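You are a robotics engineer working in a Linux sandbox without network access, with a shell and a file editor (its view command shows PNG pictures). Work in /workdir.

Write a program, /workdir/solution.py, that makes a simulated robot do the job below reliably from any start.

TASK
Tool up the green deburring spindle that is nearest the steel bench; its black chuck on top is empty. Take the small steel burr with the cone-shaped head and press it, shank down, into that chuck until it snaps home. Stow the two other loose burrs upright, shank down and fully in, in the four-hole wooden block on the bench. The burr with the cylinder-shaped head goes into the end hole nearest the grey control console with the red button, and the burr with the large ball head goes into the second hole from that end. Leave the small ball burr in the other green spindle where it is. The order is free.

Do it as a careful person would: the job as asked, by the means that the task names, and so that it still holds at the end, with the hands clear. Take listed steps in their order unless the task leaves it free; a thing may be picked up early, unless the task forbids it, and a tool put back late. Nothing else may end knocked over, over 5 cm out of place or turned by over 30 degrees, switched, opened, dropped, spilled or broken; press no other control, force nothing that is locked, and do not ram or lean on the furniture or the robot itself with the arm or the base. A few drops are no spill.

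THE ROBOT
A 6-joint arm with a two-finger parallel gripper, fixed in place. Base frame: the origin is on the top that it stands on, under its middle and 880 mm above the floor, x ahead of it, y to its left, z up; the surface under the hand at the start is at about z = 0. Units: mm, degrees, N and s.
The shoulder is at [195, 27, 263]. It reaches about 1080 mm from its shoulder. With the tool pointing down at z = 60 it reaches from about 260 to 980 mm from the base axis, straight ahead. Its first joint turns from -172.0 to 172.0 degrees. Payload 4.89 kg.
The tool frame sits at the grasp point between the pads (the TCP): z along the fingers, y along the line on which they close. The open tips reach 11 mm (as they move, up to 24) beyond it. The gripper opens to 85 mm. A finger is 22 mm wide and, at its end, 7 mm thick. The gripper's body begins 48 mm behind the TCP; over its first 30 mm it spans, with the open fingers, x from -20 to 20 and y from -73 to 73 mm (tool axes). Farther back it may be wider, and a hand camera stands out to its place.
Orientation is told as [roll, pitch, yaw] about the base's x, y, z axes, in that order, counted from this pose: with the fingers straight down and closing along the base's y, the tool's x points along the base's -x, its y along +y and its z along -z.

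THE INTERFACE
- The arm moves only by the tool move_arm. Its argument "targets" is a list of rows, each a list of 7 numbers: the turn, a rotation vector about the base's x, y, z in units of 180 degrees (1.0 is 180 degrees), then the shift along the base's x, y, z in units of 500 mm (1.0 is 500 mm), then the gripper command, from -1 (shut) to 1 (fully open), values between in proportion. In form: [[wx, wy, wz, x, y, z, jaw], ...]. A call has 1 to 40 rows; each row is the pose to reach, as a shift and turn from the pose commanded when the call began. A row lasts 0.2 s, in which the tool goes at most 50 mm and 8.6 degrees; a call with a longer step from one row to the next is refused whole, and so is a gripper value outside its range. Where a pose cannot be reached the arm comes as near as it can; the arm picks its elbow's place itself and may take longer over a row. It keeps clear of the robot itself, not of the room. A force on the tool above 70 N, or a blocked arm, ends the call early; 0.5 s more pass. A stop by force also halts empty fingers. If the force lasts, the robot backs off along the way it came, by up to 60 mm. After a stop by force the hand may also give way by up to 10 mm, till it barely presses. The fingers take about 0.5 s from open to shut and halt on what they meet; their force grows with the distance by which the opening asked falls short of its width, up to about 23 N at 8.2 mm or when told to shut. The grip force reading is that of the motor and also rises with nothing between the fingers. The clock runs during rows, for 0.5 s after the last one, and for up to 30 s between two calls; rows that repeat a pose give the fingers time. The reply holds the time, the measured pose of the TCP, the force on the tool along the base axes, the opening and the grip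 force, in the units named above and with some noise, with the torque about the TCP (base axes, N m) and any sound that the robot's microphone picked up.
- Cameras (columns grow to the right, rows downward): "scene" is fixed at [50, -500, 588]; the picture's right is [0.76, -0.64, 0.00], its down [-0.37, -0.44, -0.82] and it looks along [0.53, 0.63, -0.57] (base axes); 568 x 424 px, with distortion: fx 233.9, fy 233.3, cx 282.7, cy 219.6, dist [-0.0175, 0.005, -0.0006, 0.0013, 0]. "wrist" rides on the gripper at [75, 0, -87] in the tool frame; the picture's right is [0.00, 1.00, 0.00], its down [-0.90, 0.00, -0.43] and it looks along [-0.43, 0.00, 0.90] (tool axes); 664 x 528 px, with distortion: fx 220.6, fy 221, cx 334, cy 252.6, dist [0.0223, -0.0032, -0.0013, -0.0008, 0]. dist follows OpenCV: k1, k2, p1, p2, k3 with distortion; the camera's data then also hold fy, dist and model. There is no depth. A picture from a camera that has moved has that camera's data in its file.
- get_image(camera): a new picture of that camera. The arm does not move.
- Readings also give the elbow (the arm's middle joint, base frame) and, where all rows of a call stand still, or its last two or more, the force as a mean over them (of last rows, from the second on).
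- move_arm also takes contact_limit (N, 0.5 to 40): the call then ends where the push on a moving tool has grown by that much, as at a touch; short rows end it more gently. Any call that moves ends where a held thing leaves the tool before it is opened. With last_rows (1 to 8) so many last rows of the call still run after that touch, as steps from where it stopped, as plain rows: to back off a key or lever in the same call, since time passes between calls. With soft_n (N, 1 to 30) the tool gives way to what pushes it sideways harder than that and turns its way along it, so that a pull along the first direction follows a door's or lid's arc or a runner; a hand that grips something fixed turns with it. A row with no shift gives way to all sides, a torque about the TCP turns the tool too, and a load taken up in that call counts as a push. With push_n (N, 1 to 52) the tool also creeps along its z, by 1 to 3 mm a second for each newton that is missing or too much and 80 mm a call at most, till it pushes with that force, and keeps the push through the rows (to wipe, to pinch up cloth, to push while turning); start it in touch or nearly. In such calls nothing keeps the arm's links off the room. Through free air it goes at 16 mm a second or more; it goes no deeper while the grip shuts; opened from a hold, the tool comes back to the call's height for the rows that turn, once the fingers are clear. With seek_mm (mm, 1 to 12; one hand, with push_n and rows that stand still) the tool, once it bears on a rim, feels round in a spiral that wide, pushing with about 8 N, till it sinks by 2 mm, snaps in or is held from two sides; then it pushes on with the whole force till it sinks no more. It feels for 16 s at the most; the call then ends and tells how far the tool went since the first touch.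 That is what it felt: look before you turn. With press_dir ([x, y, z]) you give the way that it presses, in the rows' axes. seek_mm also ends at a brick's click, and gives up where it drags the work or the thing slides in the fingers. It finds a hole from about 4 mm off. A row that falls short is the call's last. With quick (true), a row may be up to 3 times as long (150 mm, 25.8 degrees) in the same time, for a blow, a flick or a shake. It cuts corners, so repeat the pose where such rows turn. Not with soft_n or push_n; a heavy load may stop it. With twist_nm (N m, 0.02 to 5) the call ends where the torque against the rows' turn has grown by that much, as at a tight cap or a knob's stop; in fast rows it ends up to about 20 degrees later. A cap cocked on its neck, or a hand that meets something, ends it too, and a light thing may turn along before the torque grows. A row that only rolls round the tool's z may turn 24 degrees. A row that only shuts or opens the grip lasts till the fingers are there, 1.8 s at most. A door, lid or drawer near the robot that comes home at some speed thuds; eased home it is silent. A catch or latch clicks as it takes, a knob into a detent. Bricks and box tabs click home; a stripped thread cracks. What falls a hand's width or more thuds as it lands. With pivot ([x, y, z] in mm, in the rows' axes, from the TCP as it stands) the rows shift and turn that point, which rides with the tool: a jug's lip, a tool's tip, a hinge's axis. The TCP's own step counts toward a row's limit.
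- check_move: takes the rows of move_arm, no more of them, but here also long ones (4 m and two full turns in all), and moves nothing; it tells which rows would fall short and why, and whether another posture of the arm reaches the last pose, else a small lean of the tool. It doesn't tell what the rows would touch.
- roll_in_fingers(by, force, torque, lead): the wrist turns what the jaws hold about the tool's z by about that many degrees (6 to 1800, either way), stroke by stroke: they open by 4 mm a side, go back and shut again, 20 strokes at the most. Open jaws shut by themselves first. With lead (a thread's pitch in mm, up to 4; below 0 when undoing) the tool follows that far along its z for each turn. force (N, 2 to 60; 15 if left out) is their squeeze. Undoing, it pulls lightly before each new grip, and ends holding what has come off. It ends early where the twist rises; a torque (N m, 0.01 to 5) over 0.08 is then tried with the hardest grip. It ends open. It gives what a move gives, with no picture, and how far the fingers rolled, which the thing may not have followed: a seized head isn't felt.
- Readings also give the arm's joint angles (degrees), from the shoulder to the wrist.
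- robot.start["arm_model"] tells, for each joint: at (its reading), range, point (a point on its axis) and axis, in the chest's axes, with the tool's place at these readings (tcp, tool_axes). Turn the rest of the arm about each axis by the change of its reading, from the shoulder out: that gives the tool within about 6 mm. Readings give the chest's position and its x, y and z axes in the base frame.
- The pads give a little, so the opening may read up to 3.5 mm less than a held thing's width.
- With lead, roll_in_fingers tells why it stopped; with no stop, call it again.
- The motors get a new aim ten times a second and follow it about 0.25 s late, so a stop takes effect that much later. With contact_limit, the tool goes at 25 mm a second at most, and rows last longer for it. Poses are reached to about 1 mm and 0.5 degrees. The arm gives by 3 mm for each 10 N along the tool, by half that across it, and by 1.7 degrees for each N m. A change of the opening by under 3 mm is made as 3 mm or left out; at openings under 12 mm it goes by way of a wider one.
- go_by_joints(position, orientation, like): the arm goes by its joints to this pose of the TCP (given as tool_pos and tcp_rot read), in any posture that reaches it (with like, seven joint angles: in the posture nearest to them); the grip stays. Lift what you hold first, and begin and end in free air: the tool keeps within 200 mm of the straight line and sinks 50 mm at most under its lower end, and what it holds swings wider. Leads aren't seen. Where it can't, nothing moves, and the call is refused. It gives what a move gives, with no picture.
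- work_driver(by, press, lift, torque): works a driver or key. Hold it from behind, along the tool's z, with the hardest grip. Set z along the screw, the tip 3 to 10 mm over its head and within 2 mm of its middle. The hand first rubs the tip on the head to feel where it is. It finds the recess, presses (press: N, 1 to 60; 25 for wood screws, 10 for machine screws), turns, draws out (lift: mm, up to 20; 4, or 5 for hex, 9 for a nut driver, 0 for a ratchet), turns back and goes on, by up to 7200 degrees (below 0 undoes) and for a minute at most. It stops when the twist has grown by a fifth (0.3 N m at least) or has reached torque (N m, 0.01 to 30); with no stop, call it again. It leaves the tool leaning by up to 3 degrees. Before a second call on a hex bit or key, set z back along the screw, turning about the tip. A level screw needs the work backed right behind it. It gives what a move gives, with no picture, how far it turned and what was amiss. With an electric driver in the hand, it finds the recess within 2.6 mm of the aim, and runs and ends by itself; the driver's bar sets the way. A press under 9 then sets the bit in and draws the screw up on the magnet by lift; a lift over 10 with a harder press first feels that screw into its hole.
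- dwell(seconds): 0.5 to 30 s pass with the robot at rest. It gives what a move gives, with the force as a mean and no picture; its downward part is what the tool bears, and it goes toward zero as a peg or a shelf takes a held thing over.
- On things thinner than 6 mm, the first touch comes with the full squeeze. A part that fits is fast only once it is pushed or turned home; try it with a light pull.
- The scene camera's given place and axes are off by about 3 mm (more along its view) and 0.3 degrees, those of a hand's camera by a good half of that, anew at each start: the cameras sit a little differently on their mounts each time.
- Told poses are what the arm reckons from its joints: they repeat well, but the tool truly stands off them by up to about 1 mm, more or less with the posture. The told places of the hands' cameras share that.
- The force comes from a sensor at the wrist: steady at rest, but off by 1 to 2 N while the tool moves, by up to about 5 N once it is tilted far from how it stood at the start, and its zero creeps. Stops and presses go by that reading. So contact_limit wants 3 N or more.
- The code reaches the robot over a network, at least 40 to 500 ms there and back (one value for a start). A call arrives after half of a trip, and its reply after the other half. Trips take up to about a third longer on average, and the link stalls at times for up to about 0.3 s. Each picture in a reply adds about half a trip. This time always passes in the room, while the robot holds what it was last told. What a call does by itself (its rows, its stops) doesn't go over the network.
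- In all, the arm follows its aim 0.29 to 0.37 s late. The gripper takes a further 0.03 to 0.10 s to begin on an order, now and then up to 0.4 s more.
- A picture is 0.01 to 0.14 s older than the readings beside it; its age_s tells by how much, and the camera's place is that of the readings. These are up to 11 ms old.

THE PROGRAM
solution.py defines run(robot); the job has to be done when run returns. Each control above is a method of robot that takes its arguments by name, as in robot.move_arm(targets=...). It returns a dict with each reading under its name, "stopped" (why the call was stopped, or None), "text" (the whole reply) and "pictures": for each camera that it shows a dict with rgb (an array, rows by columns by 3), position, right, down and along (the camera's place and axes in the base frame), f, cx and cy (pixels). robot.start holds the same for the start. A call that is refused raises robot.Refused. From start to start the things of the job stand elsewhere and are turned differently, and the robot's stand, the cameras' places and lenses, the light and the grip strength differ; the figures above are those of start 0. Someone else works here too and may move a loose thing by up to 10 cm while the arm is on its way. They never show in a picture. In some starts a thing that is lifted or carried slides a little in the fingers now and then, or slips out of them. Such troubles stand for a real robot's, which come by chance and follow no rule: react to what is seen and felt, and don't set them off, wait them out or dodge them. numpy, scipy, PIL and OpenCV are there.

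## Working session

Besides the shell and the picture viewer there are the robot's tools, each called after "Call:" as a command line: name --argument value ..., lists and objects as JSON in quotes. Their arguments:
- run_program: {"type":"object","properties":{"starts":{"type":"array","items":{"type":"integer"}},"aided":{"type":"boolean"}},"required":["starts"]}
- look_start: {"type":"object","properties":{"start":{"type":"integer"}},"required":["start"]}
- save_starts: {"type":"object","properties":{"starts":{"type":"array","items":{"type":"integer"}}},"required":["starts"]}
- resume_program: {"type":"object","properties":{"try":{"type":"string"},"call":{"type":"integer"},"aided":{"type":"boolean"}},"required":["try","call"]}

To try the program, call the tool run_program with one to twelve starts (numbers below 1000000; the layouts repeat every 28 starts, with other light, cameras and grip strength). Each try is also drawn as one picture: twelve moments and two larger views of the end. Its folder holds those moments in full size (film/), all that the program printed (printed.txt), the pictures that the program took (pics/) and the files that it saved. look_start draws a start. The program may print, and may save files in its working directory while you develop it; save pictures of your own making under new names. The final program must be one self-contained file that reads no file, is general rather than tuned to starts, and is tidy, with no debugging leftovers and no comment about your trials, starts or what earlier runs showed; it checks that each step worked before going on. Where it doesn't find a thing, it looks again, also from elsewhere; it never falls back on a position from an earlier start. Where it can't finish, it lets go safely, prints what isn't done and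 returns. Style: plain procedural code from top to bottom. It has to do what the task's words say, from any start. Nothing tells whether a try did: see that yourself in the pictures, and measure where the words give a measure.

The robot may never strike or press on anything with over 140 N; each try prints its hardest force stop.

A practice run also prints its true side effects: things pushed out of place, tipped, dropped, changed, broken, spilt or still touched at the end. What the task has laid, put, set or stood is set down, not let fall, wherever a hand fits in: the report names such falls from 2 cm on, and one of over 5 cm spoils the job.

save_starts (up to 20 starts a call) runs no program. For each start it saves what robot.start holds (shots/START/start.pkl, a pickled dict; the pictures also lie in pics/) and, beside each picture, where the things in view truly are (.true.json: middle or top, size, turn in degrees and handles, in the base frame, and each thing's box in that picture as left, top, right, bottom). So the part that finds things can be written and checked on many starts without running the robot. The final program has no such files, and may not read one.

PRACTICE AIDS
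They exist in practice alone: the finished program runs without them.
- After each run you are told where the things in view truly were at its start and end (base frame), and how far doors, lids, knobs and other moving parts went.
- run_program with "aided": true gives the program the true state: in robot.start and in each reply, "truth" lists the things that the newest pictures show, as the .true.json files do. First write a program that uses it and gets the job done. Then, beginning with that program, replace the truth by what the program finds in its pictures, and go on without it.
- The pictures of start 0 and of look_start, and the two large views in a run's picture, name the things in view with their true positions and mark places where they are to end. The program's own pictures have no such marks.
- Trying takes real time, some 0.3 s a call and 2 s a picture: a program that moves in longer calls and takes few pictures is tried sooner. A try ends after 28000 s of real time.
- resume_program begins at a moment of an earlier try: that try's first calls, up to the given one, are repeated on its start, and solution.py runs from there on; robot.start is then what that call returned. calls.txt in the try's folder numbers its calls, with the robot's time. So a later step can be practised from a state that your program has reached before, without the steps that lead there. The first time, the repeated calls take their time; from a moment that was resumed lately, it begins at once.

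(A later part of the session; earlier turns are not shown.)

```bash
cd /workdir && cat src/d_room.py src/e_move.py
```

```text
# ---------------------------------------------------------------- the arm and the room

def measure_arm(model, chest):
    """The arm's link lengths from its model."""
    points, across = np.array(model["point"], float), np.array(model["axis"][1], float)
    links = np.diff(np.vstack([points, model["tcp"]]), axis=0)
    flat = np.linalg.norm(links - np.outer(links @ across, across), axis=1)
    wrist = np.array(model["tool_axes"][2], float)
    return Record(root=points[0] + chest, upper=flat[2], fore=flat[3],
                  shoulder_out=(points[1] - points[0]) @ across,
                  fore_out=(points[4] - points[0]) @ across,
                  wrist_out=(points[5] - points[0]) @ across,
                  wrist=norm(links[5] - (links[5] @ wrist) * wrist),
                  tool=(links[5] + links[6]) @ wrist)


def wrist_frame(arm, pos, along):
    """The wrist's middle, the axis of the arm's bending joints and that of the fifth joint."""
    middle = pos - arm.tool * along
    out = middle - arm.root
    swing = np.degrees(np.arcsin(min(arm.wrist_out / max(norm(out[:2]), 1.0), 1.0)))
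    across = heading(bearing(out) - swing + 90)
    return middle, across, unit(np.cross(across, along))


def wrist_roll(arm, pos, rot):
    """The angle of the last joint in this pose."""
    fifth = wrist_frame(arm, pos, rot[:, 2])[2]
    return float(np.degrees(np.arctan2(np.cross(fifth, rot[:, 0]) @ rot[:, 2], fifth @ rot[:, 0])))


def arm_balls(arm, pos, rot):
    """Balls (middles, radii) that cover the wrist and the arm, and the room left in the joints."""
    along = rot[:, 2]
    middle, across, fifth = wrist_frame(arm, pos, along)
    second = middle + arm.wrist * fifth
    first = second - (arm.wrist_out - arm.fore_out) * across
    hub = arm.root + arm.fore_out * across
    span = min(norm(first - hub), arm.upper + arm.fore - 1)
    way = unit(first - hub)
    run = (span ** 2 + arm.upper ** 2 - arm.fore ** 2) / (2 * span)
    elbow = hub + run * way + np.sqrt(max(arm.upper ** 2 - run ** 2, 0)) * np.cross(way, across)
    out = (arm.shoulder_out - arm.fore_out) * across
    links = [(pos - 135 * along, middle - 15 * along, 40, 7), (middle, second + 15 * fifth, 42, 6),
             (second, first - 15 * across, 42, 7), (first, elbow, 46, 12),
             (elbow + out, hub + out, 62, 12), (elbow, elbow + out, 53, 5)]
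    middles = np.vstack([np.linspace(a, b, count) for a, b, _, count in links])
    radii = np.concatenate([np.full(count, radius) for _, _, radius, count in links])
    room = min(norm((middle - arm.root)[:2]) - 190, span - 156,
               (arm.upper + arm.fore - 40 - norm(first - hub)) / 2,
               66 - abs(angle_between(across, along) - 90), 170 - abs(wrist_roll(arm, pos, rot)) + 6)
    return middles, radii, room, (hub + out, elbow + out)


def hand_boxes(width):
    """The hand as boxes in the tool frame; the first four are the fingers' ends."""
    half, reach = width / 2, finger_reach(width)
    right = [((-11, half, reach - 38), (11, half + 7, reach)),
             ((-11, half + 7, reach - 38), (11, half + 14, reach - 3)),
             ((-17, half, reach - 70), (17, half + 23, reach - 36))]
    for share in np.linspace(0, 1, 5):
        y = half + 25 + share * (40 - 0.38 * width)
        z = reach - 46 - share * 38
        right.append(((-17, 0, z - 16), (17, y, z)))
    boxes = []
    for low, high in right:
        boxes += [(low, high), ((low[0], -high[1], low[2]), (high[0], -low[1], high[2]))]
    boxes += [((-20, -52, -100), (20, 52, -48)), ((-36, -22, -135), (36, 22, -97)),
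              ((-58, -22, -126), (-36, 22, -77)), ((60, -17, -120), (101, 17, -82)),
              ((36, -9, -131), (75, 9, -103))]
    return np.array(boxes, float)


def hand_shape(job, width):
    """The hand's boxes, points on their edges, and which of those lie on the fingers' ends."""
    width = round(width)
    if width not in job.hands:
        boxes, points, ends = hand_boxes(width), [], []
        for index, (low, high) in enumerate(boxes):
            counts = np.ceil((high - low) / 12).astype(int) + 1
            grid = np.indices(counts).reshape(3, -1).T
            grid = grid[((grid == 0) | (grid == counts - 1)).sum(1) >= 2]
            points.append(low + grid / (counts - 1) * (high - low))
            ends.append(np.full(len(grid), index < 4))
        job.hands[width] = boxes, np.vstack(points), np.concatenate(ends)
    return job.hands[width]


def to_cell(job, points):
    return (points - job.origin) @ job.frame


def from_cell(job, points):
    return job.origin + np.asarray(points, float) @ job.frame.T


def hole_mouth(job, index):
    return from_cell(job, [0, HOLE_Y[index], BLOCK_TOP])


def burr_balls(burr):
    """Balls (middles, radii) that cover a burr."""
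    along = np.arange(3, LENGTH[burr.kind] - 3, 3.0)
    radii = np.where(along > 31, HEAD_RADIUS[burr.kind] + 0.5, 3.0)
    return burr.tip + along[:, None] * burr.axis, radii


def column_gap(job, points):
    return segment_distance(points, job.arm.root * [1, 1, 0], job.arm.root) - 85


def mast_gap(points):
    return np.linalg.norm(points[:, :2] - MAST, axis=1) - 56


def furniture_gap(job, points):
    """How far each point is from the furniture and the robot's stand, less the berth they get."""
    low, high, berth = map(np.array, zip(*job.furniture.values()))
    cell = box_distance(to_cell(job, points)[:, None], low, high) - berth
    stand = box_distance(points[:, None], *zip(PLATE, PEDESTAL)) - 6
    return np.minimum(cell.min(1), stand.min(1))


def clearance(job, pos, rot, width, ignore=None, carried=None):
    """The least room to spare around the hand, the arm and a carried burr in this pose."""
    boxes, points, ends = hand_shape(job, width)
    points = pos + points @ rot.T
    middles, radii, room, upper_arm = arm_balls(job.arm, pos, rot)
    arm_gaps = furniture_gap(job, middles) - radii
    gaps = [room, furniture_gap(job, points).min(), points[~ends, 2].min() - 3,
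            arm_gaps[:7].min() - 2, arm_gaps[7:].min() - 10, (middles[:, 2] - radii).min() - 20,
            column_gap(job, points[::3]).min() - 15,
            (column_gap(job, middles[:32]) - radii[:32]).min() - 26,
            mast_gap(points[::3]).min(), (mast_gap(middles) - radii).min(),
            (box_distance(middles, *PLATE) - radii).min() - 22,
            segment_distance(points[::5], *upper_arm).min() - 80,
            (segment_distance(middles[:13], *upper_arm) - radii[:13]).min() - 70]
    others = [burr_balls(burr) for kind, burr in job.burrs.items() if kind != ignore]
    for spots, sizes in others:
        hand_gaps = box_distance(((spots - pos) @ rot)[:, None], boxes[:, 0], boxes[:, 1]).min(1)
        gaps += [(hand_gaps - sizes).min() - 1.5,
                 (np.linalg.norm(middles - spots[-1], axis=1) - radii).min() - 15]
    if carried is not None:
        spots, sizes = burr_balls(carried)
        spots = pos + spots @ rot.T
        gaps += [(furniture_gap(job, spots) - sizes).min() - 3, (spots[:, 2] - sizes).min() - 3]
        gaps += [np.linalg.norm(spots[:, None] - other, axis=2).min() - 16 for other, _ in others]
    return float(min(gaps))


def between(job, start, end, share):
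    """A pose on the way between two; the last joint turns evenly, so it stays in its range."""
    pos = start[0] + share * (end[0] - start[0])
    swing = Rotation.from_matrix(turn_between(start[1][:, 2], end[1][:, 2])).as_rotvec(degrees=True)
    along = turn(share * swing) @ start[1][:, 2]
    rolls = [wrist_roll(job.arm, *pose) for pose in (start, end)]
    x = turn(along * (rolls[0] + share * (rolls[1] - rolls[0]))) @ wrist_frame(job.arm, pos, along)[2]
    return pos, np.column_stack([x, np.cross(along, x), along])


def way_length(job, start, end, stride, twist):
    """How many even steps, of this stride and twist at the most, lead from one pose to the other."""
    poses = [start] + [between(job, start, end, share) for share in np.arange(1, 9) / 8]
    twists = Rotation.from_matrix([b[1] @ a[1].T for a, b in zip(poses, poses[1:])]).magnitude()
    return max(norm(end[0] - start[0]) / stride, 8 * np.degrees(twists.max()) / twist)


def pose_distance(a, b):
    return norm(a[0] - b[0]) + 200 * Rotation.from_matrix(a[1] @ b[1].T).magnitude()


def via_poses(job, ends):
    """Poses by which a route between these ends may lead."""
    poses = []
    for pos, rot in ends:
        upright = turn_between(rot[:, 2], -UP) @ rot
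        outward = 70 * unit((pos - job.arm.root) * [1, 1, 0])
        poses += [(pos + shift, rot) for shift in (40 * UP, -60 * rot[:, 2], outward + 60 * UP)]
        poses += [(pos - back * rot[:, 2] * [1, 1, 0] + 90 * UP, upright) for back in (0, 200)]
        poses.append((np.r_[pos[:2], max(pos[2], 370)], upright))
        poses += [(from_cell(job, place), way) for place in WAYPOINTS for way in (upright, rot)]
    return poses


def scattered_poses(ends):
    """More poses for a route, strewn around its ends."""
    chance = np.random.default_rng(0)
    return [(pos + chance.normal(0.4 * UP, 1) * spread, turn(chance.normal(0, spread / 4, 3)) @ rot)
            for pos, rot in ends for spread in np.linspace(10, 90, 120)]


def plan_route(job, goal):
    """A short route to the goal that keeps clear of everything, the more so far from its ends."""
    start = job.pos, job.rot
    ends = [(pose, clearance(job, *pose, job.width, carried=job.held)) for pose in (start, goal)]
    if ends[1][1] < -4:
        raise Stuck("no room for the hand where it is to go")
    stops = [start, goal, *via_poses(job, (start, goal))]

    def is_clear(pose):
        wanted = min(margin, *(room - slack + 0.06 * pose_distance(pose, end) for end, room in ends))
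        return clearance(job, *pose, job.width, carried=job.held) >= wanted

    def is_open(a, b):
        shares = np.linspace(1, 0, int(way_length(job, a, b, 10, 5)) + 1, endpoint=False)
        return all(is_clear(between(job, a, b, share)) for share in [*shares[::5], *shares])
    for margin, slack in ((10, 1), (4, 2.5), (0, 3), (-1, 3)):
        if margin < 0:
            stops += scattered_poses((start, goal))
        unseen = {index for index, pose in enumerate(stops) if is_clear(pose)}
        frontier = [(0.0, 0.0, [0])]
        while frontier:
            _, cost, route = heappop(frontier)
            here = stops[route[-1]]
            if route[-1] not in unseen or len(route) > 1 and not is_open(stops[route[-2]], here):
                continue
            if route[-1] == 1:
                return [stops[index] for index in route[1:]]
            unseen.remove(route[-1])
            for index in unseen:
                further = cost + 40 + pose_distance(here, stops[index])
                heappush(frontier, (further + pose_distance(stops[index], goal), further, route + [index]))
    raise Stuck("no clear way for the arm")


# ---------------------------------------------------------------- moving and looking

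def take_readings(job, reply):
    job.pos = np.array(reply["tool_pos"], float)
    job.rot = Rotation.from_euler("xyz", reply["tcp_rot"], degrees=True).as_matrix() @ FINGERS_DOWN
    job.width = float(reply["gripper_width"])
    job.force = np.array(reply["wrist_force"], float)
    job.snapped = job.snapped or "snap" in reply["text"]
    job.stopped = reply["stopped"]


def rows_for(job, poses):
    """Rows of move_arm for these poses, counted from the pose last commanded."""
    return [[*(Rotation.from_matrix(rot @ job.aim[1].T).as_rotvec() / np.pi).tolist(),
             *((pos - job.aim[0]) / 500).tolist(), job.opening / 42.5 - 1] for pos, rot in poses]


def send(job, poses, **options):
    """Run through poses, one to a row. Tells whether the arm was stopped on the way."""
    while poses:
        count = 1
        while (count < min(len(poses), 40)
               and Rotation.from_matrix(poses[count][1] @ job.aim[1].T).magnitude() < 2.8):
            count += 1
        take_readings(job, job.robot.move_arm(targets=rows_for(job, poses[:count]), **options))
        job.aim = (job.pos, job.rot) if job.stopped else poses[count - 1]
        if job.held and (job.width < 2.5 or "left" in (job.stopped or "")):
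            kind, job.last_seen, job.held = job.held.kind, held_tip(job) * [1, 1, 0], None
            raise Lost(f"the {kind} burr slipped out of the fingers")
        if job.stopped:
            return True
        poses = poses[count:]
    return False


def glide(job, route, stride=30.0):
    """Go through the route's poses in free air, starting and ending each leg gently."""
    poses, start = [], job.aim
    for end in route:
        length = way_length(job, start, end, stride, 5)
        if length > 0.003:
            count = int(np.ceil(1.4 * length)) + (length > 0.2)
            steps = np.linspace(0, 1, count + 1)[1:]
            poses += [between(job, start, end, share)
                      for share in steps - 0.35 * np.sin(2 * np.pi * steps) / (2 * np.pi)]
            start = end
    if send(job, poses + [route[-1]]):
        raise Stuck(f"the arm was stopped: {job.stopped}")
    short = norm(job.pos - job.aim[0])
    if short > 1.2:
        job.aim = job.pos, job.rot
    if short > 8:
        raise Stuck("the arm did not reach its goal")


def travel(job, pos, rot):
    """Go to a pose by a clear route."""
    glide(job, plan_route(job, (pos, rot)), 22.0 if job.held else 32.0)


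def land(job, pos, rot, point, within=0.4):
    """Bring a point of the tool to its place; the joints stick, so each try starts from aside."""
    goal = pos + rot @ point
    for attempt in range(4):
        aside = [(pos + 3 * heading(100 * attempt) + 2 * UP, rot)] * bool(attempt)
        glide(job, aside + [(pos, rot)], 10.0)
        miss = goal - job.pos - job.rot @ point
        if norm(miss[:2]) < within:
            return
        pos = job.aim[0] + 0.5 * miss


def feel(job, shift, limit=3.0, stride=1.5):
    """Shift the tool until it touches something. Tells whether it did."""
    (pos, rot), way = job.aim, unit(shift)
    shares = np.linspace(0, 1, int(np.ceil(norm(shift) / stride)) + 1)[1:]
    touched = send(job, [(pos + shift * share, rot) for share in shares], contact_limit=limit)
    if touched:
        job.aim = pos + ((job.pos - pos) @ way) * way, rot
    return touched


def nudge(job, shift):
    """A small shift, after which the force is read at rest."""
    send(job, [(job.aim[0] + shift, job.aim[1])] * 3)


def force_at_rest(job):
    nudge(job, 0)
    return job.force


def settle(job, upward):
    """Step down until the upward force on the tool has reached this reading."""
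    for _ in range(14):
        if job.force[2] < upward:
            nudge(job, -0.4 * UP)


def set_jaws(job, opening):
    if opening != job.opening:
        job.opening = float(opening)
        send(job, [job.aim] * 4)


def look(job):
    """A wrist picture from where the arm stands."""
    view = make_view(job.robot.get_image(camera="wrist")["pictures"]["wrist"],
                     job.pos, job.rot, job.width)
    mount_camera(view, job.mount)
    return view


def go_and_look(job, pos, rot):
    """A picture from this pose, between the fully opened fingers; none if the way is barred."""
    try:
        travel(job, pos, rot)
    except Stuck:
        return []
    set_jaws(job, 85)
    return [look(job)]


def look_from(job, place, yaw):
    """A picture with the camera at this place, or a little higher, and near this yaw."""
    for rise in (0, 30, 70, 120, 200):
        for swing in (0, 15, -15, 30, -30, 50, -50, 75, -75, 110, -110):
            rot = attitude(yaw + swing)
            pos = place + rise * UP - rot @ CAMERA_IN_TOOL
            if clearance(job, pos, rot, 85) > 10:
                return go_and_look(job, pos, rot)
    return []
```

```bash
cd /workdir && cat src/f_find.py src/g_burr.py
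```

```text
# ---------------------------------------------------------------- finding the fixed things

def colour_mask(view, low, high, vivid, bright):
    """Pixels of this range of hues, once the picture's greys have been made neutral."""
    if not hasattr(view, "hsv"):
        rgb = cv2.GaussianBlur(view.rgb.astype(np.float32), (0, 0), 0.6)
        greys = (view.grey > np.percentile(view.grey, 60)) & (np.ptp(rgb, axis=2) < 0.25 * view.grey)
        white = np.median(rgb[greys], axis=0) if greys.any() else np.full(3, 160, np.float32)
        view.hsv = cv2.cvtColor(rgb / white, cv2.COLOR_RGB2HSV)
    hue, saturation, value = np.moveaxis(view.hsv, 2, 0)
    return ((hue - low) % 360 < high - low) & (saturation > vivid) & (value > bright) & (view.free > 0)


def block_guesses(view):
    """Wooden patches of about the block's size, as (middle, bearing), the likeliest first."""
    wood = cv2.morphologyEx(colour_mask(view, 18, 44, 0.3, 0.4).astype(np.uint8),
                            cv2.MORPH_CLOSE, np.ones((3, 3), np.uint8))
    guesses = []
    for pixels in blobs(wood, 60):
        spots = on_level(view, pixels, BLOCK_TOP - 4)[:, :2]
        middle, sizes, slant = cv2.minAreaRect(spots.astype(np.float32))
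        if 220 < norm(middle) < 620 and 85 < max(sizes) < 210 and 25 < min(sizes) < 100:
            misfit = abs(max(sizes) - 153) + abs(min(sizes) - 48)
            guesses.append((misfit, np.array([*middle, 0.0]), slant + 90 * (sizes[1] > sizes[0])))
    return [guess[1:] for guess in sorted(guesses, key=lambda guess: guess[0])]


def hole_merit(view, middles, rim=5.6):
    """How much each place looks like a dark hole of about 7 mm in a lighter, level face."""
    ring = np.array([heading(degrees) for degrees in range(0, 360, 30)])
    inside = sample(view.grey, project(view, middles[:, None] + 1.4 * ring[::2])).mean(1)
    pixels = project(view, middles[:, None] + rim * ring)
    around = np.sort(sample(view.grey, pixels), axis=1)[:, 1]
    return (around - inside) / (around + inside + 10) * in_sight(view, pixels).all(1)


def level_grid(reach, step):
    marks = np.arange(-reach, reach + step / 2, step)
    return np.array([[x, y, 0.0] for x in marks for y in marks])


def find_hole(view, guess, reach, radius):
    """The middle of the open hole within reach of the guess, on the guess's level, or None."""
    middles = guess + level_grid(reach, 0.5)
    merit = hole_merit(view, middles)
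    if merit.max() < 0.15:
        return None
    middle, grown = middles[merit.argmax()], 0.0
    ring = np.array([heading(degrees) for degrees in range(0, 360, 12)])
    for search in (2, 1.2, 1):
        points = middle + (radius + grown) * ring
        pixels = project(view, points)
        along = project(view, points + 0.1 * np.cross(UP, ring)) - pixels
        normals = unit(along[:, ::-1] * [1, -1])
        normals *= np.sign((normals * (pixels - pixels.mean(0))).sum(1))[:, None]
        gap, worth = find_edges(view, pixels, normals, search)
        slope = np.array([((project(view, points + 0.1 * way) - pixels) * normals).sum(1) / 0.1
                          for way in (*np.eye(3)[:2], ring)]).T
        change = np.linalg.solve((slope.T * worth) @ slope + 0.1 * np.eye(3), (slope.T * worth) @ gap)
        middle, grown = middle + [*change[:2], 0], grown + change[2]
    if worth.mean() < 0.8 or np.sqrt(np.mean((gap - slope @ change) ** 2)) > 0.4 or abs(grown) > 0.9:
        return None
    return middle


def set_cell(job, origin, along):
    job.origin = np.array([origin[0], origin[1], 0.0])
    job.frame = turn([0, 0, along - 90])


def high_look(job, place, yaw):
    """A picture from above all the furniture, with the hand as near over a place as it can be."""
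    def clear_of_robot(point):
        out = point - job.arm.root
        way = heading(np.clip(bearing(out), -80, 75))
        return job.arm.root * [1, 1, 0] + np.clip(norm(out[:2]), 400, 750) * way + 400 * UP
    pos = clear_of_robot(place)
    ahead = bearing(pos - job.arm.root) - 20
    goal = pos, attitude(ahead + np.clip(wrap(yaw - ahead), -150, 150))
    halfway = between(job, job.aim, goal, 0.5)
    with suppress(Stuck):
        glide(job, [(clear_of_robot(halfway[0]), halfway[1]), goal], 40.0)
    return look(job)


def find_block(job, views):
    """Find the block from above; views are added to as the search goes on."""
    tried = []
    for sweep in range(9):
        for middle, along in [guess for view in views[::-1] for guess in block_guesses(view)]:
            if any(norm(middle - other) < 40 for other in tried):
                continue
            tried.append(middle)
            views.append(high_look(job, middle + 40 * unit(middle), bearing(middle)))
            for seen, along in block_guesses(views[-1]):
                if norm(seen - middle) < 120:
                    return seen, along
        # Look around from where the hand is, then from farther to the robot's right.
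        out = job.pos - job.arm.root
        place = job.pos if sweep % 3 < 2 else job.arm.root + 400 * heading(max(bearing(out) - 35, -80))
        views.append(high_look(job, place, bearing(out) - 20 + (110, -110, 0)[sweep % 3]))
        views.append(make_view(job.robot.get_image(camera="scene")["pictures"]["scene"]))
    raise Stuck("the wooden block was not found")


def red_buttons(view, middle):
    """Red buttons on a yellow collar, as places on the console's level, near the block."""
    collar = cv2.dilate(colour_mask(view, 42, 66, 0.45, 0.5).astype(np.uint8), np.ones((7, 7), np.uint8))
    places = [on_level(view, pixels.mean(0), 255.0)[0]
              for pixels in blobs(colour_mask(view, -20, 12, 0.35, 0.5), 20)
              if collar[pixels[:, 1], pixels[:, 0]].sum() > 4]
    return [place for place in places if 300 < norm((place - middle)[:2]) < 600]


def green_spindles(view):
    """Places of olive green bodies with black bellows on top."""
    places = []
    for pixels in blobs(colour_mask(view, 72, 120, 0.2, 0.15), 40):
        place = on_level(view, pixels.mean(0), 62.0)[0]
        area = len(pixels) / pixels_per_mm(view, place) ** 2
        top = project(view, place * [1, 1, 0] + level_grid(15, 15) + 135 * UP)
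        dark = np.median(sample(view.hsv[..., 2], top))
        if 700 < area < 14000 and dark < 0.4 and in_sight(view, top).all():
            places.append(place * [1, 1, 0])
    return places


def survey_cell(job, views):
    """Find the block, the console's end of it and the spindle that is nearest the bench."""
    middle, along = find_block(job, views)
    for shift in (None, 130, -130, 260, -260):
        if shift is not None:
            across = along + 90 * np.sign(heading(along + 90) @ middle)
            views.append(high_look(job, middle + shift * heading(along) + 30 * heading(across), across))
        buttons = [place for view in views for place in red_buttons(view, middle)
                   if abs((place - middle) @ heading(along + 90)) < 130]
        spindles = [place for view in views for place in green_spindles(view)
                    if norm(place - middle) < 480]
        if buttons and len(spindles) > 1:
            break
    if not buttons:
        raise Stuck("the console with the red button was not found")
    button = np.median(buttons, axis=0)
    set_cell(job, middle, along + 180 * ((button - middle) @ heading(along) > 0))
    job.furniture = {"block": ((-21, -76, 0), (21, 76, BLOCK_TOP + 1), 1.0),
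                     "console": ((-35, -530, 0), (96, -104, 222), 4.0),
                     "switches": ((-66, -395, 92), (-35, -130, 128), 5.0),
                     "lamps": ((-47, -395, 157), (-35, -130, 183), 4.0),
                     "keys": ((-62, -490, 28), (-36, -440, 190), 8.0),
                     "button": ((-5, -480, 220), (65, -390, 270), 15.0),
                     "spindle frame": ((100, 70, 0), (900, 480, 25), 10.0),
                     "fence": ((60, 450, 0), (1500, 1500, 2000), 20.0)}
    job.spindle = np.median(spindles, axis=0) if spindles else None
    if spindles:
        mark_spindle(job, job.spindle, 25.0)
    mark_tray(job, views)


def mark_spindle(job, place, doubt):
    x, y, _ = to_cell(job, place)
    job.furniture["spindle"] = ((x - 75, y - 48, 0), (x + 48, y + 48, 160), doubt + 5)
    job.furniture["nose"] = ((x - 17, y - 17, 0), (x + 17, y + 17, CHUCK_TOP - 17), doubt + 2)
    job.furniture["chuck"] = ((x - 9, y - 9, 0), (x + 9, y + 9, CHUCK_TOP), doubt)


def mark_tray(job, views):
    """Keep clear of the green tray, as far as its rim is seen to reach."""
    corners = []
    for view in views:
        for pixels in blobs(colour_mask(view, 120, 165, 0.2, 0.3), 2500)[:1]:
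            spots = to_cell(job, on_level(view, pixels, 40.0))
            eye = to_cell(job, view.origin)
            corners.append((np.percentile(spots[:, :2], 99.7, axis=0), eye[:2]))
    if corners:
        near = np.max([np.where(corner > eye, corner, corner - 0.1 * (eye - corner))
                       for corner, eye in corners], axis=0)
        x, y = near
        job.furniture.update({"tray's side": ((x - 14, y - 410, 0), (x, y, 42), 4.0),
                              "tray's end": ((x - 270, y - 16, 0), (x, y, 42), 4.0),
                              "tray's floor": ((x - 270, y - 410, 0), (x, y, 8), 4.0),
                              "tray's load": ((x - 270, y - 410, 0), (x - 15, y - 190, 60), 4.0)})


def locate_holes(job):
    """Fix the block by its holes, seen from several sides, and with it the camera's mounting."""
    yaw = bearing(job.frame[:, 0])
    views = look_from(job, from_cell(job, [-50, 25, 200]), yaw)
    places = np.array([[0, y, BLOCK_TOP] for y in HOLE_Y])
    shifts, best = level_grid(14, 1.0), (0.0,)
    for swing in np.arange(-7, 7.5, 0.7) if views else ():
        holes = from_cell(job, places @ turn([0, 0, swing]).T)
        merit = np.sort([hole_merit(views[0], hole + shifts) for hole in holes], axis=0)[1:].mean(0)
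        best = max(best, (merit.max(), swing, merit.argmax()))
    if best[0] < 0.1:
        raise Stuck("the block's holes were not found")
    set_cell(job, job.origin + shifts[best[2]], yaw + 90 + best[1])
    for place, swing in (((60, 15, 170), 180), ((0, 85, 170), -90), ((-15, 10, 170), 0),
                         ((-80, 10, 170), 0)):
        views += look_from(job, from_cell(job, place), yaw + swing)
    sightings = [(view, index, project(view, hole)) for view in views for index in range(4)
                 for hole in [find_hole(view, hole_mouth(job, index), 4, HOLE_RADIUS)]
                 if hole is not None]
    if len(sightings) < 6:
        raise Stuck("the block's holes were not seen well enough")
    origin, along = job.origin, bearing(job.frame[:, 1])

    def misfit(numbers):
        set_cell(job, origin[:2] + numbers[6:8], along + numbers[8])
        for view in views:
            mount_camera(view, numbers[:6])
        misses = [project(view, hole_mouth(job, index)) - pixel for view, index, pixel in sightings]
        return np.r_[np.ravel(misses) / 0.25, numbers[:3] / 1.5, numbers[3:6] / 0.15]
    numbers = least_squares(misfit, np.zeros(9), loss="soft_l1", f_scale=2.0).x
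    misfit(numbers)
    job.mount = numbers[:6]
    return views


def locate_chuck(job):
    """Find the open bore of the spindle's chuck; gives its mouth."""
    if job.spindle is None:
        raise Stuck("the green spindle was not found")
    yaw = chuck_yaw(job)
    guess, views = job.spindle + CHUCK_TOP * UP, []
    for places in (((-60, 30, 170), (-30, -35, 170)), ((-90, -20, 200), (-10, 20, 190))):
        for place in places:
            views += look_from(job, guess + turn([0, 0, yaw]) @ place, yaw)
        middles = guess + level_grid(50, 1.0)
        merit = np.sort([hole_merit(view, middles) for view in views], axis=0)[-2]
        if merit.max() > 0.15:
            mouth = middles[merit.argmax()]
            mark_spindle(job, mouth, 2.0)
            found = [find_hole(view, mouth, 2, BORE_RADIUS)
                     for place in ((-45, 0, 130), (-15, 0, 130))
                     for view in look_from(job, mouth + turn([0, 0, yaw]) @ place, yaw)]
            found = [hole for hole in found if hole is not None]
            if found:
                return np.mean(found, axis=0)
    raise Stuck("the open bore of the chuck was not found")


def chuck_yaw(job):
    """The yaw at the chuck: the camera looks past it at the bare bench."""
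    return bearing(job.origin - job.spindle) - 30 * np.sign(to_cell(job, job.spindle)[1])


# ---------------------------------------------------------------- finding the burrs

def head_of(burr):
    return burr.tip + GRIP_AT[burr.kind] * burr.axis


def is_lying(burr):
    return burr.axis[2] < 0.5


def hole_of(job, burr):
    """The number of the block's hole that the burr stands in, or None."""
    for index in range(4):
        if not is_lying(burr) and norm((burr.tip - hole_mouth(job, index))[:2]) < 5:
            return index
    return None


def on_bench(kind, head, axis):
    """A burr that rests on the bench, with its head over this place."""
    tip = head - GRIP_AT[kind] * axis
    return Record(kind=kind, tip=np.r_[tip[:2], 3.0 * (axis[2] < 0.5)], axis=axis, floor=None)


def in_hole(kind, mouth, depth):
    return Record(kind=kind, tip=mouth - depth * UP, axis=UP, floor=mouth[2] + 1.5)


def open_sight(job, eye, point):
    """Whether no furniture stands between the eye and the point."""
    line = np.linspace(point + 25 * unit(eye - point), eye, 25)
    return furniture_gap(job, line).min() > -12


def good_views(job, views, point, count):
    """The views that show this point largest."""
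    showing = [view for view in views if in_sight(view, project(view, point[None]))[0]
               and open_sight(job, view.origin, point)]
    return sorted(showing, key=lambda view: norm(view.origin - point))[:count]


def refit(views, burr, reaches=(3, 2, 1.5, 1, 1)):
    """Fit a resting burr anew, as free as its way of resting leaves it."""
    if is_lying(burr):
        frame, spread = turn([0, 0, bearing(burr.axis)]), (3, 3, 0.6, 10, 0.5)
    elif burr.floor is None:
        frame, spread = np.eye(3), (3, 3, 0.6, 0.3, 0.3)
    else:
        frame, spread = np.eye(3), (1.2, 1.2, 0.6, 1.5, 1.5)
    return fit_burr(views, burr.kind, free_pose(burr.kind, burr.tip, burr.axis, frame), spread,
                    floor=burr.floor, reaches=reaches)


def dark_spots(job, view, level):
    """Places on this level over the bench that look like a burr's dark head."""
    x, y = np.meshgrid(np.arange(-450, 112, 1.5), np.arange(-520, 450, 1.5))
    grid = from_cell(job, np.stack([x, y, np.full_like(x, level)], -1))
    pixels = project(view, grid)
    grey = cv2.GaussianBlur(sample(view.grey, pixels), (0, 0), 0.8)
    ground = cv2.morphologyEx(grey, cv2.MORPH_CLOSE, cv2.getStructuringElement(cv2.MORPH_ELLIPSE, (19, 19)))
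    dark = cv2.GaussianBlur((ground - grey) / (ground + 15) * in_sight(view, pixels), (0, 0), 2.2)
    spots = grid[(dark > 0.2) & (dark >= cv2.dilate(dark, np.ones((7, 7), np.uint8)))]
    return spots[furniture_gap(job, spots) > -6]


def likeness(view, heads, axes):
    """How much darker than their flanks and ends burrs with these heads and axes would be."""
    along = np.array([-33, -27, -21, -15, -10, -2, 2.0])[:, None]
    flank = np.array([6.5, 6.5, 6.5, 6.5, 7, 9, 9])[:, None]
    spine = heads[:, None] + along * axes[:, None]
    side = unit(np.cross(axes, view.origin - heads))[:, None]
    pixels = project(view, np.stack([spine, spine + flank * side, spine - flank * side]))
    inside, left, right = sample(view.grey, pixels)
    outside = np.minimum(left, right)
    contrast = np.tanh(4 * (outside - inside) / (outside + inside + 20)) * in_sight(view, pixels[0])
    ends = sample(view.grey, project(view, heads[:, None] + np.array([[-52], [22]]) * axes[:, None]))
    lit = np.clip((ends - inside[:, [0, -1]]) / (outside - inside + 1)[:, [0, -1]].clip(1), 0, 1)
    return contrast.mean(1) * (0.4 + 0.3 * lit.sum(1))


def bench_guesses(job, views):
    """Guesses (likeness, head, axis) at burrs that stand or lie on the bench, the best first."""
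    lying = unit([heading(degrees) + 0.065 * UP for degrees in range(0, 360, 6)])
    for view in views:
        if not hasattr(view, "guesses"):
            view.guesses = []
            for level, axes in ((39.0, UP[None]), (5.5, lying)):
                for head in dark_spots(job, view, level):
                    merit = likeness(view, np.tile(head, (len(axes), 1)), axes)
                    if merit.max() > 0.3 and open_sight(job, view.origin, head):
                        view.guesses.append((head, axes[merit.argmax()]))
    rated = []
    for head, axis in [guess for view in views for guess in view.guesses]:
        merits = sorted(likeness(view, head[None], axis[None])[0]
                        for view in good_views(job, views, head, 4))[-3:]
        rated.append((sum(merits) / max(len(merits), min(len(views), 2)), head, axis))
    distinct = []
    for merit, head, axis in sorted(rated, key=lambda guess: -guess[0]):
        if merit > 0.25 and not any(norm(head - other) < 6 and axis @ way > 0.9
                                    for _, other, way in distinct):
            distinct.append((merit, head, axis))
    return distinct


def name_burr(views, guesses):
    """Fit guesses of each kind at one burr; the best fit notes its lead over the other kinds."""
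    fits = sorted((refit(views, guess) for guess in guesses), key=lambda fit: -fit.support)
    best = fits[0]
    best.lead = best.support - max(fit.support for fit in fits if fit.kind != best.kind)
    best.scale = sorted([pixels_per_mm(view, head_of(best)) for view, support
                         in zip(views, best.supports) if support > 0.5] + [0, 0])[-2]
    return best


def name_on_bench(views, head, axis):
    slides = (-4, 0, 4) if axis[2] < 0.5 else (0,)
    return name_burr(views, [on_bench(kind, head + slide * axis, axis)
                             for kind in SHAPES for slide in slides])


def sightings(job, views):
    """What may be burrs in the block or on the bench, the best fit first."""
    fits = []
    for index in range(4):
        mouth = hole_mouth(job, index)
        showing = good_views(job, views, mouth + 15 * UP, 4)
        if showing and all(find_hole(view, mouth, 1.5, HOLE_RADIUS) is None for view in showing):
            fits.append(name_burr(showing, [in_hole(kind, mouth, HOLE_DEPTH) for kind in SHAPES]))
    for _, head, axis in bench_guesses(job, views)[:8]:
        fits.append(name_on_bench(good_views(job, views, head, 4), head, axis))
    distinct = []
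    for fit in sorted(fits, key=lambda fit: -fit.support):
        if fit.support > 0.4 and all(
                np.linalg.norm(burr_balls(fit)[0][:, None] - burr_balls(other)[0], axis=2).min() > 4.5
                for other in distinct):
            distinct.append(fit)
    return distinct


def is_sure(fit):
    return fit.support > 0.68 and fit.lead > 0.05 and fit.scale > 0.7


def look_at(job, point, count=2):
    """Close pictures of a point, each from another side."""
    views, eyes = [], []
    now = bearing(-job.rot[:, 0])
    for apart in (25, 12):
        for back, height in ((110, 170), (160, 180), (210, 200), (150, 260), (120, 330)):
            for swing in sorted(range(-180, 180, 20), key=abs):
                eye = np.r_[point[:2], height + max(point[2] - 45, 0)] - back * heading(now + swing)
                rot = attitude(now + swing)
                pos = eye - rot @ CAMERA_IN_TOOL
                if (len(views) < count and len(eyes) < count + 2 and open_sight(job, eye, point)
                        and all(angle_between(eye - point, other - point) > apart for other in eyes)
                        and clearance(job, pos, rot, 85) > 8):
                    views += go_and_look(job, pos, rot)
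                    eyes.append(eye)
    return views


def find_burrs(job, kinds, views, spots=()):
    """Find these burrs; where the views leave doubt, look closer and then from other places."""
    for kind in kinds:
        job.burrs.pop(kind, None)
    stations, spots, visited = list(STATIONS), list(spots), []
    while True:
        doubts = []
        for fit in sightings(job, views[-8:]):
            near = [kind for kind, known in job.burrs.items()
                    if norm(head_of(fit) - head_of(known)) < 9]
            if is_sure(fit) and all(
                    kind in kinds and (kind not in job.burrs or fit.lead > job.burrs[kind].lead)
                    for kind in near + [fit.kind]):
                for kind in near:
                    del job.burrs[kind]
                job.burrs[fit.kind] = fit
            elif not near:
                doubts.append(fit)
        spots = [head_of(fit) for fit in doubts if fit.support > (0.66 if stations else 0.5)] + spots
        spots = [spot for spot in spots if all(norm(spot - place) > 12 for place in visited)]
        if all(kind in job.burrs for kind in kinds):
            return
        if spots and len(visited) < 10:
            visited.append(spots[0])
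            views = views + look_at(job, spots[0], 3)
        elif stations:
            *place, yaw = stations.pop(0)
            views = views + look_from(job, from_cell(job, place), bearing(job.frame[:, 0]) + yaw)
        else:
            return
```

```bash
cd /workdir && cat src/h_pick.py src/j_main.py
```

```text
# ---------------------------------------------------------------- taking a burr

def in_tool(burr, pos, rot):
    return Record(kind=burr.kind, tip=(burr.tip - pos) @ rot, axis=burr.axis @ rot)


def held_tip(job):
    return job.pos + job.rot @ job.held.tip


def slant_of(held):
    """The angle from the fingers' direction to the held burr's shank, towards the camera."""
    return float(np.degrees(np.arctan2(-held.axis[0], -held.axis[2])))


def grip_pose(grip, burr):
    """The pose in which the pads take the burr by its head."""
    head, reach = head_of(burr), finger_reach(11)
    if not is_lying(burr):
        rot = attitude(grip.yaw, grip.lean)
        return head - rot @ [grip.shift, 0, reach - 9], rot
    # The lowest edge of the pads stays just over the bench, with the head just inside it.
    rot = attitude(grip.yaw + (bearing(burr.axis) - grip.yaw + 90) % 180 - 90, grip.lean)
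    inset = (HEAD_RADIUS[burr.kind] - 0.8) / (abs(rot[2, 0]) + abs(rot[2, 2]))
    return head - rot @ [np.sign(grip.lean) * (11 - inset), 0, reach - inset], rot


def upright_attitudes(held, rot):
    """Attitudes of the hand, all the way round, in which the held burr stands upright."""
    upright = turn_between(rot @ held.axis, UP) @ rot
    return [turn([0, 0, swing]) @ upright for swing in range(0, 360, 8)]


def room_at_hole(job, held, rot, hole):
    """The clearance of the hand as it sets the burr into a hole and lets go of it."""
    pos = hole.mouth - hole.depth * UP - rot @ held.tip
    return min(clearance(job, pos, rot, OPEN, ignore=held.kind),
               clearance(job, pos + (hole.depth + 12) * UP, rot, 11, ignore=held.kind) - 1)


def suits(job, held, hole):
    """Whether the burr, as it is held, can be set into the hole with room to spare."""
    return -8 < slant_of(held) < 38 and sum(room_at_hole(job, held, rot, hole) > 4
                                            for rot in upright_attitudes(held, FINGERS_DOWN)) > 3


def handling_cost(job, held, hole):
    """How much it counts against a grip that the burr has to be swivelled in it afterwards."""
    if suits(job, held, hole):
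        return 0
    return 6 if plan_swivel(job, held) else np.inf


def plan_grip(job, burr, hole, avoid=()):
    """The best grip for a burr that is to go into a hole, or None."""
    now = bearing(-job.rot[:, 0])
    if is_lying(burr):
        choices = product((0, -15, 15, -30, 30, -45), (0,), bearing(burr.axis) + np.array([0, 180]))
    else:
        choices = product((15, 7, 24, 0, 33, -12, 40, -24, 45, -33, -42, -54), (0, -5, 5),
                          now + np.array(sorted(range(-180, 180, 6), key=abs)))
    best, costs = Record(merit=-np.inf), {}
    for (lean, shift, yaw), opening in product(choices, (OPEN, 17)):
        grip = Record(yaw=yaw, lean=lean, shift=shift, opening=opening)
        cost = 0.25 * abs(lean - 15 * (not is_lying(burr))) + 0.6 * abs(shift) + 0.4 * (OPEN - opening)
        cost += 0.008 * abs(wrap(yaw - now))
        cost += 4 * sum(abs(wrap(yaw - other.yaw)) < 30 and lean == other.lean for other in avoid)
        if 10 - cost <= best.merit:
            continue
        pos, rot = grip_pose(grip, burr)
        room = clearance(job, pos, rot, opening, burr.kind)
        if room > -1.5:
            # The fingertips come near the block in every grip of a burr that stands in it.
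            room = min(room + 7 * (burr.floor is not None), 10,
                       clearance(job, pos - 22 * rot[:, 2], rot, opening, burr.kind))
        if room > -1.5:
            held = in_tool(burr, pos, rot)
            slant = round(slant_of(held))
            if slant not in costs:
                costs[slant] = handling_cost(job, held, hole)
            grip.room, grip.merit = room, room + 2 * min(room - 2, 0) - cost - costs[slant]
            best = max(best, grip, key=lambda grip: grip.merit)
    return best if np.isfinite(best.merit) else None


def grasp(job, kind, grip):
    """Close in on a burr, looking again on the way, and grip it. Tells whether it did."""
    burr, views = job.burrs[kind], []
    for back, opening in ((70, 45), (42, 45), (42, grip.opening), (22, grip.opening)):
        pos, rot = grip_pose(grip, burr)
        pos = pos - back * rot[:, 2]
        if back > 22 and (len(views) > 1 or clearance(job, pos, rot, opening) < 3):
            continue
        set_jaws(job, opening)
        if views:
            glide(job, [(pos, rot)], 15.0)
        else:
            travel(job, pos, rot)
        views.append(look(job))
        fit = refit(views[-1:], burr)
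        if fit.support < 0.5 or norm(head_of(fit) - head_of(burr)) > 5:
            return False
        burr = job.burrs[kind] = refit(views, fit, (1.5, 1, 1))
    rivals = [refit(views, Record(kind=other, tip=burr.tip + slide * burr.axis, axis=burr.axis,
                                  floor=burr.floor))
              for other in SHAPES if other != kind for slide in ((-3, 0, 3) if is_lying(burr) else (0,))]
    if max(rival.support for rival in rivals) > burr.support + 0.04:
        return False
    pos, rot = grip_pose(grip, burr)
    if is_lying(burr):
        glide(job, [(pos + 3 * UP, rot)], 10.0)
        feel(job, -6 * UP, stride=1.0)
        nudge(job, 0.4 * UP)
    else:
        land(job, pos, rot, rot.T @ (head_of(burr) - pos), 0.6)
    set_jaws(job, 0)
    if not 6.5 < job.width < 13.5:
        let_go(job)
        return False
    job.held = in_tool(burr, job.pos, job.rot)
    job.held.tip[1] = job.held.axis[1] = 0.0
    del job.burrs[kind]
    return True


def lift(job):
    """Raise the burr just gripped out of its hole or off the bench."""
    if norm(to_cell(job, held_tip(job))[0]) < 5 and (job.rot @ job.held.axis)[2] > 0.5:
        rise = (HOLE_DEPTH + 10) * UP
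    elif clearance(job, job.pos + 20 * UP, job.rot, job.width) > 0:
        rise = 20 * UP
    else:
        rise = 6 * UP - 15 * job.rot[:, 2]
    glide(job, [(job.aim[0] + rise, job.aim[1])], 6.0)


def swivel_poses(job, held, side, y):
    """Poses that bring the shank aslant to a side of the block and swing it upright against it."""
    inward = side * job.frame[:, 0]
    sense = np.sign(slant_of(held) - BEST_SLANT)
    upright = attitude(bearing(-sense * inward))
    swing = min(abs(slant_of(held) - BEST_SLANT), 45)
    poses = []
    for share in np.linspace(0, 1, 25):
        lean = (1 - share) * (sense * slant_of(held) - swing) + share * sense * BEST_SLANT
        rot = turn(lean * np.cross(UP, inward)) @ upright
        tilt = np.radians(swing * max(1 - 1.3 * share, 0))
        tip = from_cell(job, [-side * (BLOCK_SIDE + 3 * np.cos(tilt)), y, 18 - 7 * share])
        head = tip + GRIP_AT[held.kind] * (np.cos(tilt) * UP - np.sin(tilt) * inward)
        poses.append((head - rot @ head_of(held), rot))
    return [(poses[0][0] - 10 * inward, poses[0][1]), *poses, (poses[-1][0] - 10 * inward, rot)]


def plan_swivel(job, held):
    """The poses of the swivel that has the most room, or None."""
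    ways = [swivel_poses(job, held, side, y) for side in (1, -1) for y in (0, 36, -36, 62)]
    rooms = [min(10, *(clearance(job, *pose, 11, held.kind) for pose in way[::3])) for way in ways]
    return ways[np.argmax(rooms)] if max(rooms) > 0 else None


def straighten(job):
    """Swivel the held burr to the slant that suits every hole, by pushing it against the block."""
    poses = plan_swivel(job, job.held)
    if poses is None:
        raise Stuck(f"no room to stand the {job.held.kind} burr up")
    travel(job, *poses[0])
    if not send(job, poses[1:-1] + poses[-2:-1], contact_limit=18):
        axis = UP @ job.rot
        job.held.tip, job.held.axis = head_of(job.held) - GRIP_AT[job.held.kind] * axis, axis
    glide(job, [(job.aim[0] + poses[-1][0] - poses[-2][0], job.aim[1])], 8.0)


def let_go(job):
    """Open the fingers and draw them back from what they held."""
    job.held = None
    set_jaws(job, OPEN)
    glide(job, [(job.aim[0] - 25 * job.aim[1][:, 2], job.aim[1])], 10.0)


# ---------------------------------------------------------------- the job

def block_hole(job, index):
    return Record(mouth=hole_mouth(job, index), depth=HOLE_DEPTH, radius=HOLE_RADIUS, rim=9,
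                  berths=(48, 30, 12), yaw=bearing(job.frame[:, 0]))


def goal_hole(job, kind):
    return job.chuck if kind == "cone" else block_hole(job, GOAL_HOLE[kind])


def stands_at(burr, hole):
    return not is_lying(burr) and norm((burr.tip - hole.mouth)[:2]) < 5


def is_free(job, hole):
    return hole is not None and not any(stands_at(burr, hole) for burr in job.burrs.values())


def spare_holes(job):
    return [hole for index in (3, 2) for hole in [block_hole(job, index)] if is_free(job, hole)]


def plan_move(job, kind):
    """How to take a burr and where to: its own hole or, while that is taken, a spare one."""
    burr, goal = job.burrs[kind], goal_hole(job, kind)
    holes = [goal] * is_free(job, goal) + spare_holes(job) * (hole_of(job, burr) in (0, 1))
    grip = holes and plan_grip(job, burr, holes[0], job.tried[kind])
    return Record(kind=kind, grip=grip, hole=holes[0]) if grip else None


def move_next(job, kinds):
    """Move that one of these burrs for which there is the best grip."""
    job.at_work = kinds
    moves = filter(None, (plan_move(job, kind) for kind in kinds))
    move = max(moves, key=lambda move: move.grip.merit + 3 * (move.kind == "ball"), default=None)
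    if move is None:
        raise Stuck(f"no grip with room for the {' or the '.join(kinds)} burr")
    job.at_work = [move.kind]
    job.tried[move.kind].append(move.grip)
    if not grasp(job, move.kind, move.grip):
        job.last_seen = head_of(job.burrs.pop(move.kind))
        return
    job.tried[move.kind].clear()
    lift(job)
    set_into(job, move.hole)


def set_into(job, hole):
    burr = insert(job, hole)
    job.burrs[burr.kind] = burr
    let_go(job)


def put_aside(job):
    """Free the hand: the held burr goes into a spare hole or else onto the open bench."""
    for hole in spare_holes(job)[:1]:
        try:
            return set_into(job, hole)
        except Stuck:
            if not job.held:
                raise
    places = [from_cell(job, [x, y, 12]) for x in (-70, -110, 60) for y in (60, 110, 10)]
    poses = [(place - rot @ job.held.tip, rot) for place in places
             for rot in upright_attitudes(job.held, job.rot)[::3]]
    travel(job, *max(poses, key=lambda pose: min(clearance(job, *pose, OPEN), 12)))
    feel(job, -55 * UP, stride=1.0)
    job.last_seen = held_tip(job)
    let_go(job)


def holds_fast(job):
    """Try the burr in the chuck with a light pull."""
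    burr = job.burrs["cone"]
    grip = plan_grip(job, burr, job.chuck)
    if grip is None or not grasp(job, "cone", grip):
        return False
    start, zero = job.aim[0], force_at_rest(job)[2]
    for _ in range(6):
        if zero - job.force[2] < 3:
            nudge(job, 0.6 * UP)
    fast = zero - job.force[2] >= 3
    nudge(job, start - job.aim[0])
    job.burrs["cone"] = burr
    let_go(job)
    return fast


def inspect(job, kind):
    """See that this very burr stands in its hole. Gives how far it stands out too high, or None."""
    hole = goal_hole(job, kind)
    views = look_at(job, hole.mouth + 15 * UP)
    fit = name_burr(views, [in_hole(other, hole.mouth, hole.depth - high)
                            for other in SHAPES for high in (0, 4, 8)])
    if fit.support < 0.4 or fit.kind != kind and fit.lead > 0.04:
        job.last_seen = head_of(job.burrs.pop(kind))
        return None
    if fit.kind != kind:
        fit = refit(views, job.burrs[kind])
    job.burrs[kind] = fit
    return fit.tip[2] - (hole.mouth[2] - hole.depth)


def drive_home(job, kind):
    """Finish a burr that stands in its own hole. Tells whether it is home."""
    hole = goal_hole(job, kind)
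    if kind == "cone":
        for most in (32, 45):
            press(job, kind, hole, most)
            if job.snapped or holds_fast(job):
                return inspect(job, kind) is not None
        return False
    high = inspect(job, kind)
    if high is not None and high > 1.5:
        press(job, kind, hole, 8)
        high = inspect(job, kind)
    return high is not None and high < 2


def next_step(job, todo):
    """Do the next thing that is needed: put a burr aside, or finish, find or move one."""
    if job.held:
        job.at_work = [job.held.kind]
        return put_aside(job)
    for kind in todo:
        if kind in job.burrs and stands_at(job.burrs[kind], goal_hole(job, kind)):
            job.at_work = [kind]
            if not drive_home(job, kind):
                raise Stuck(f"the {kind} burr is not seen to be home")
            return job.done.add(kind)
    job.at_work = [kind for kind in todo if kind not in job.burrs]
    if job.at_work:
        find_burrs(job, job.at_work, [], [job.last_seen])
    known = [kind for kind in todo if kind in job.burrs]
    if not known:
        raise Stuck(f"the {' and the '.join(todo)} burr could not be found")
    return move_next(job, known)


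def start_job(robot):
    job = Record(robot=robot, hands={}, furniture={}, burrs={}, held=None, spindle=None, chuck=None,
                 mount=np.zeros(6), opening=85.0, snapped=False, done=set(), at_work=[],
                 tried={kind: [] for kind in SHAPES})
    job.arm = measure_arm(robot.start["arm_model"], np.array(robot.start["chest position"], float))
    take_readings(job, robot.start)
    job.aim = job.pos, job.rot
    return job


def look_around(job):
    """Find the block, the burrs and the chuck."""
    pictures = job.robot.start["pictures"]
    survey_cell(job, [make_view(pictures["scene"]),
                      make_view(pictures["wrist"], job.pos, job.rot, job.width)])
    views = locate_holes(job)
    job.last_seen = job.origin
    find_burrs(job, list(SHAPES), views)
    try:
        job.chuck = Record(mouth=locate_chuck(job), depth=CHUCK_DEPTH, radius=BORE_RADIUS, rim=3,
                           berths=(38, 27, 17), yaw=chuck_yaw(job))
    except Stuck as trouble:
        print(trouble)


def work(job):
    """Take steps until each burr is home or has given too much trouble."""
    patience = dict.fromkeys(SHAPES, 10)
    for _ in range(40):
        todo = [kind for kind in SHAPES
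                if kind not in job.done and patience[kind] > 0 and goal_hole(job, kind)]
        if not todo:
            return
        try:
            next_step(job, todo)
        except Stuck as trouble:
            print(trouble)
            for kind in job.at_work:
                patience[kind] -= 1 if isinstance(trouble, Lost) else 3


def withdraw(job):
    """Leave the empty hand open and well above the bench."""
    if job.held:
        with suppress(Lost):
            put_aside(job)
    if job.furniture:
        look_from(job, from_cell(job, [-110, 50, 330]), bearing(job.frame[:, 0]))


def run(robot):
    job = start_job(robot)
    for steps in ((look_around, work), (withdraw,)):
        try:
            for step in steps:
                step(job)
        except (Stuck, robot.Refused) as trouble:
            print(trouble)
    for kind in SHAPES:
        if kind not in job.done:
            print(f"Not done: the {kind} burr is not home.")
```

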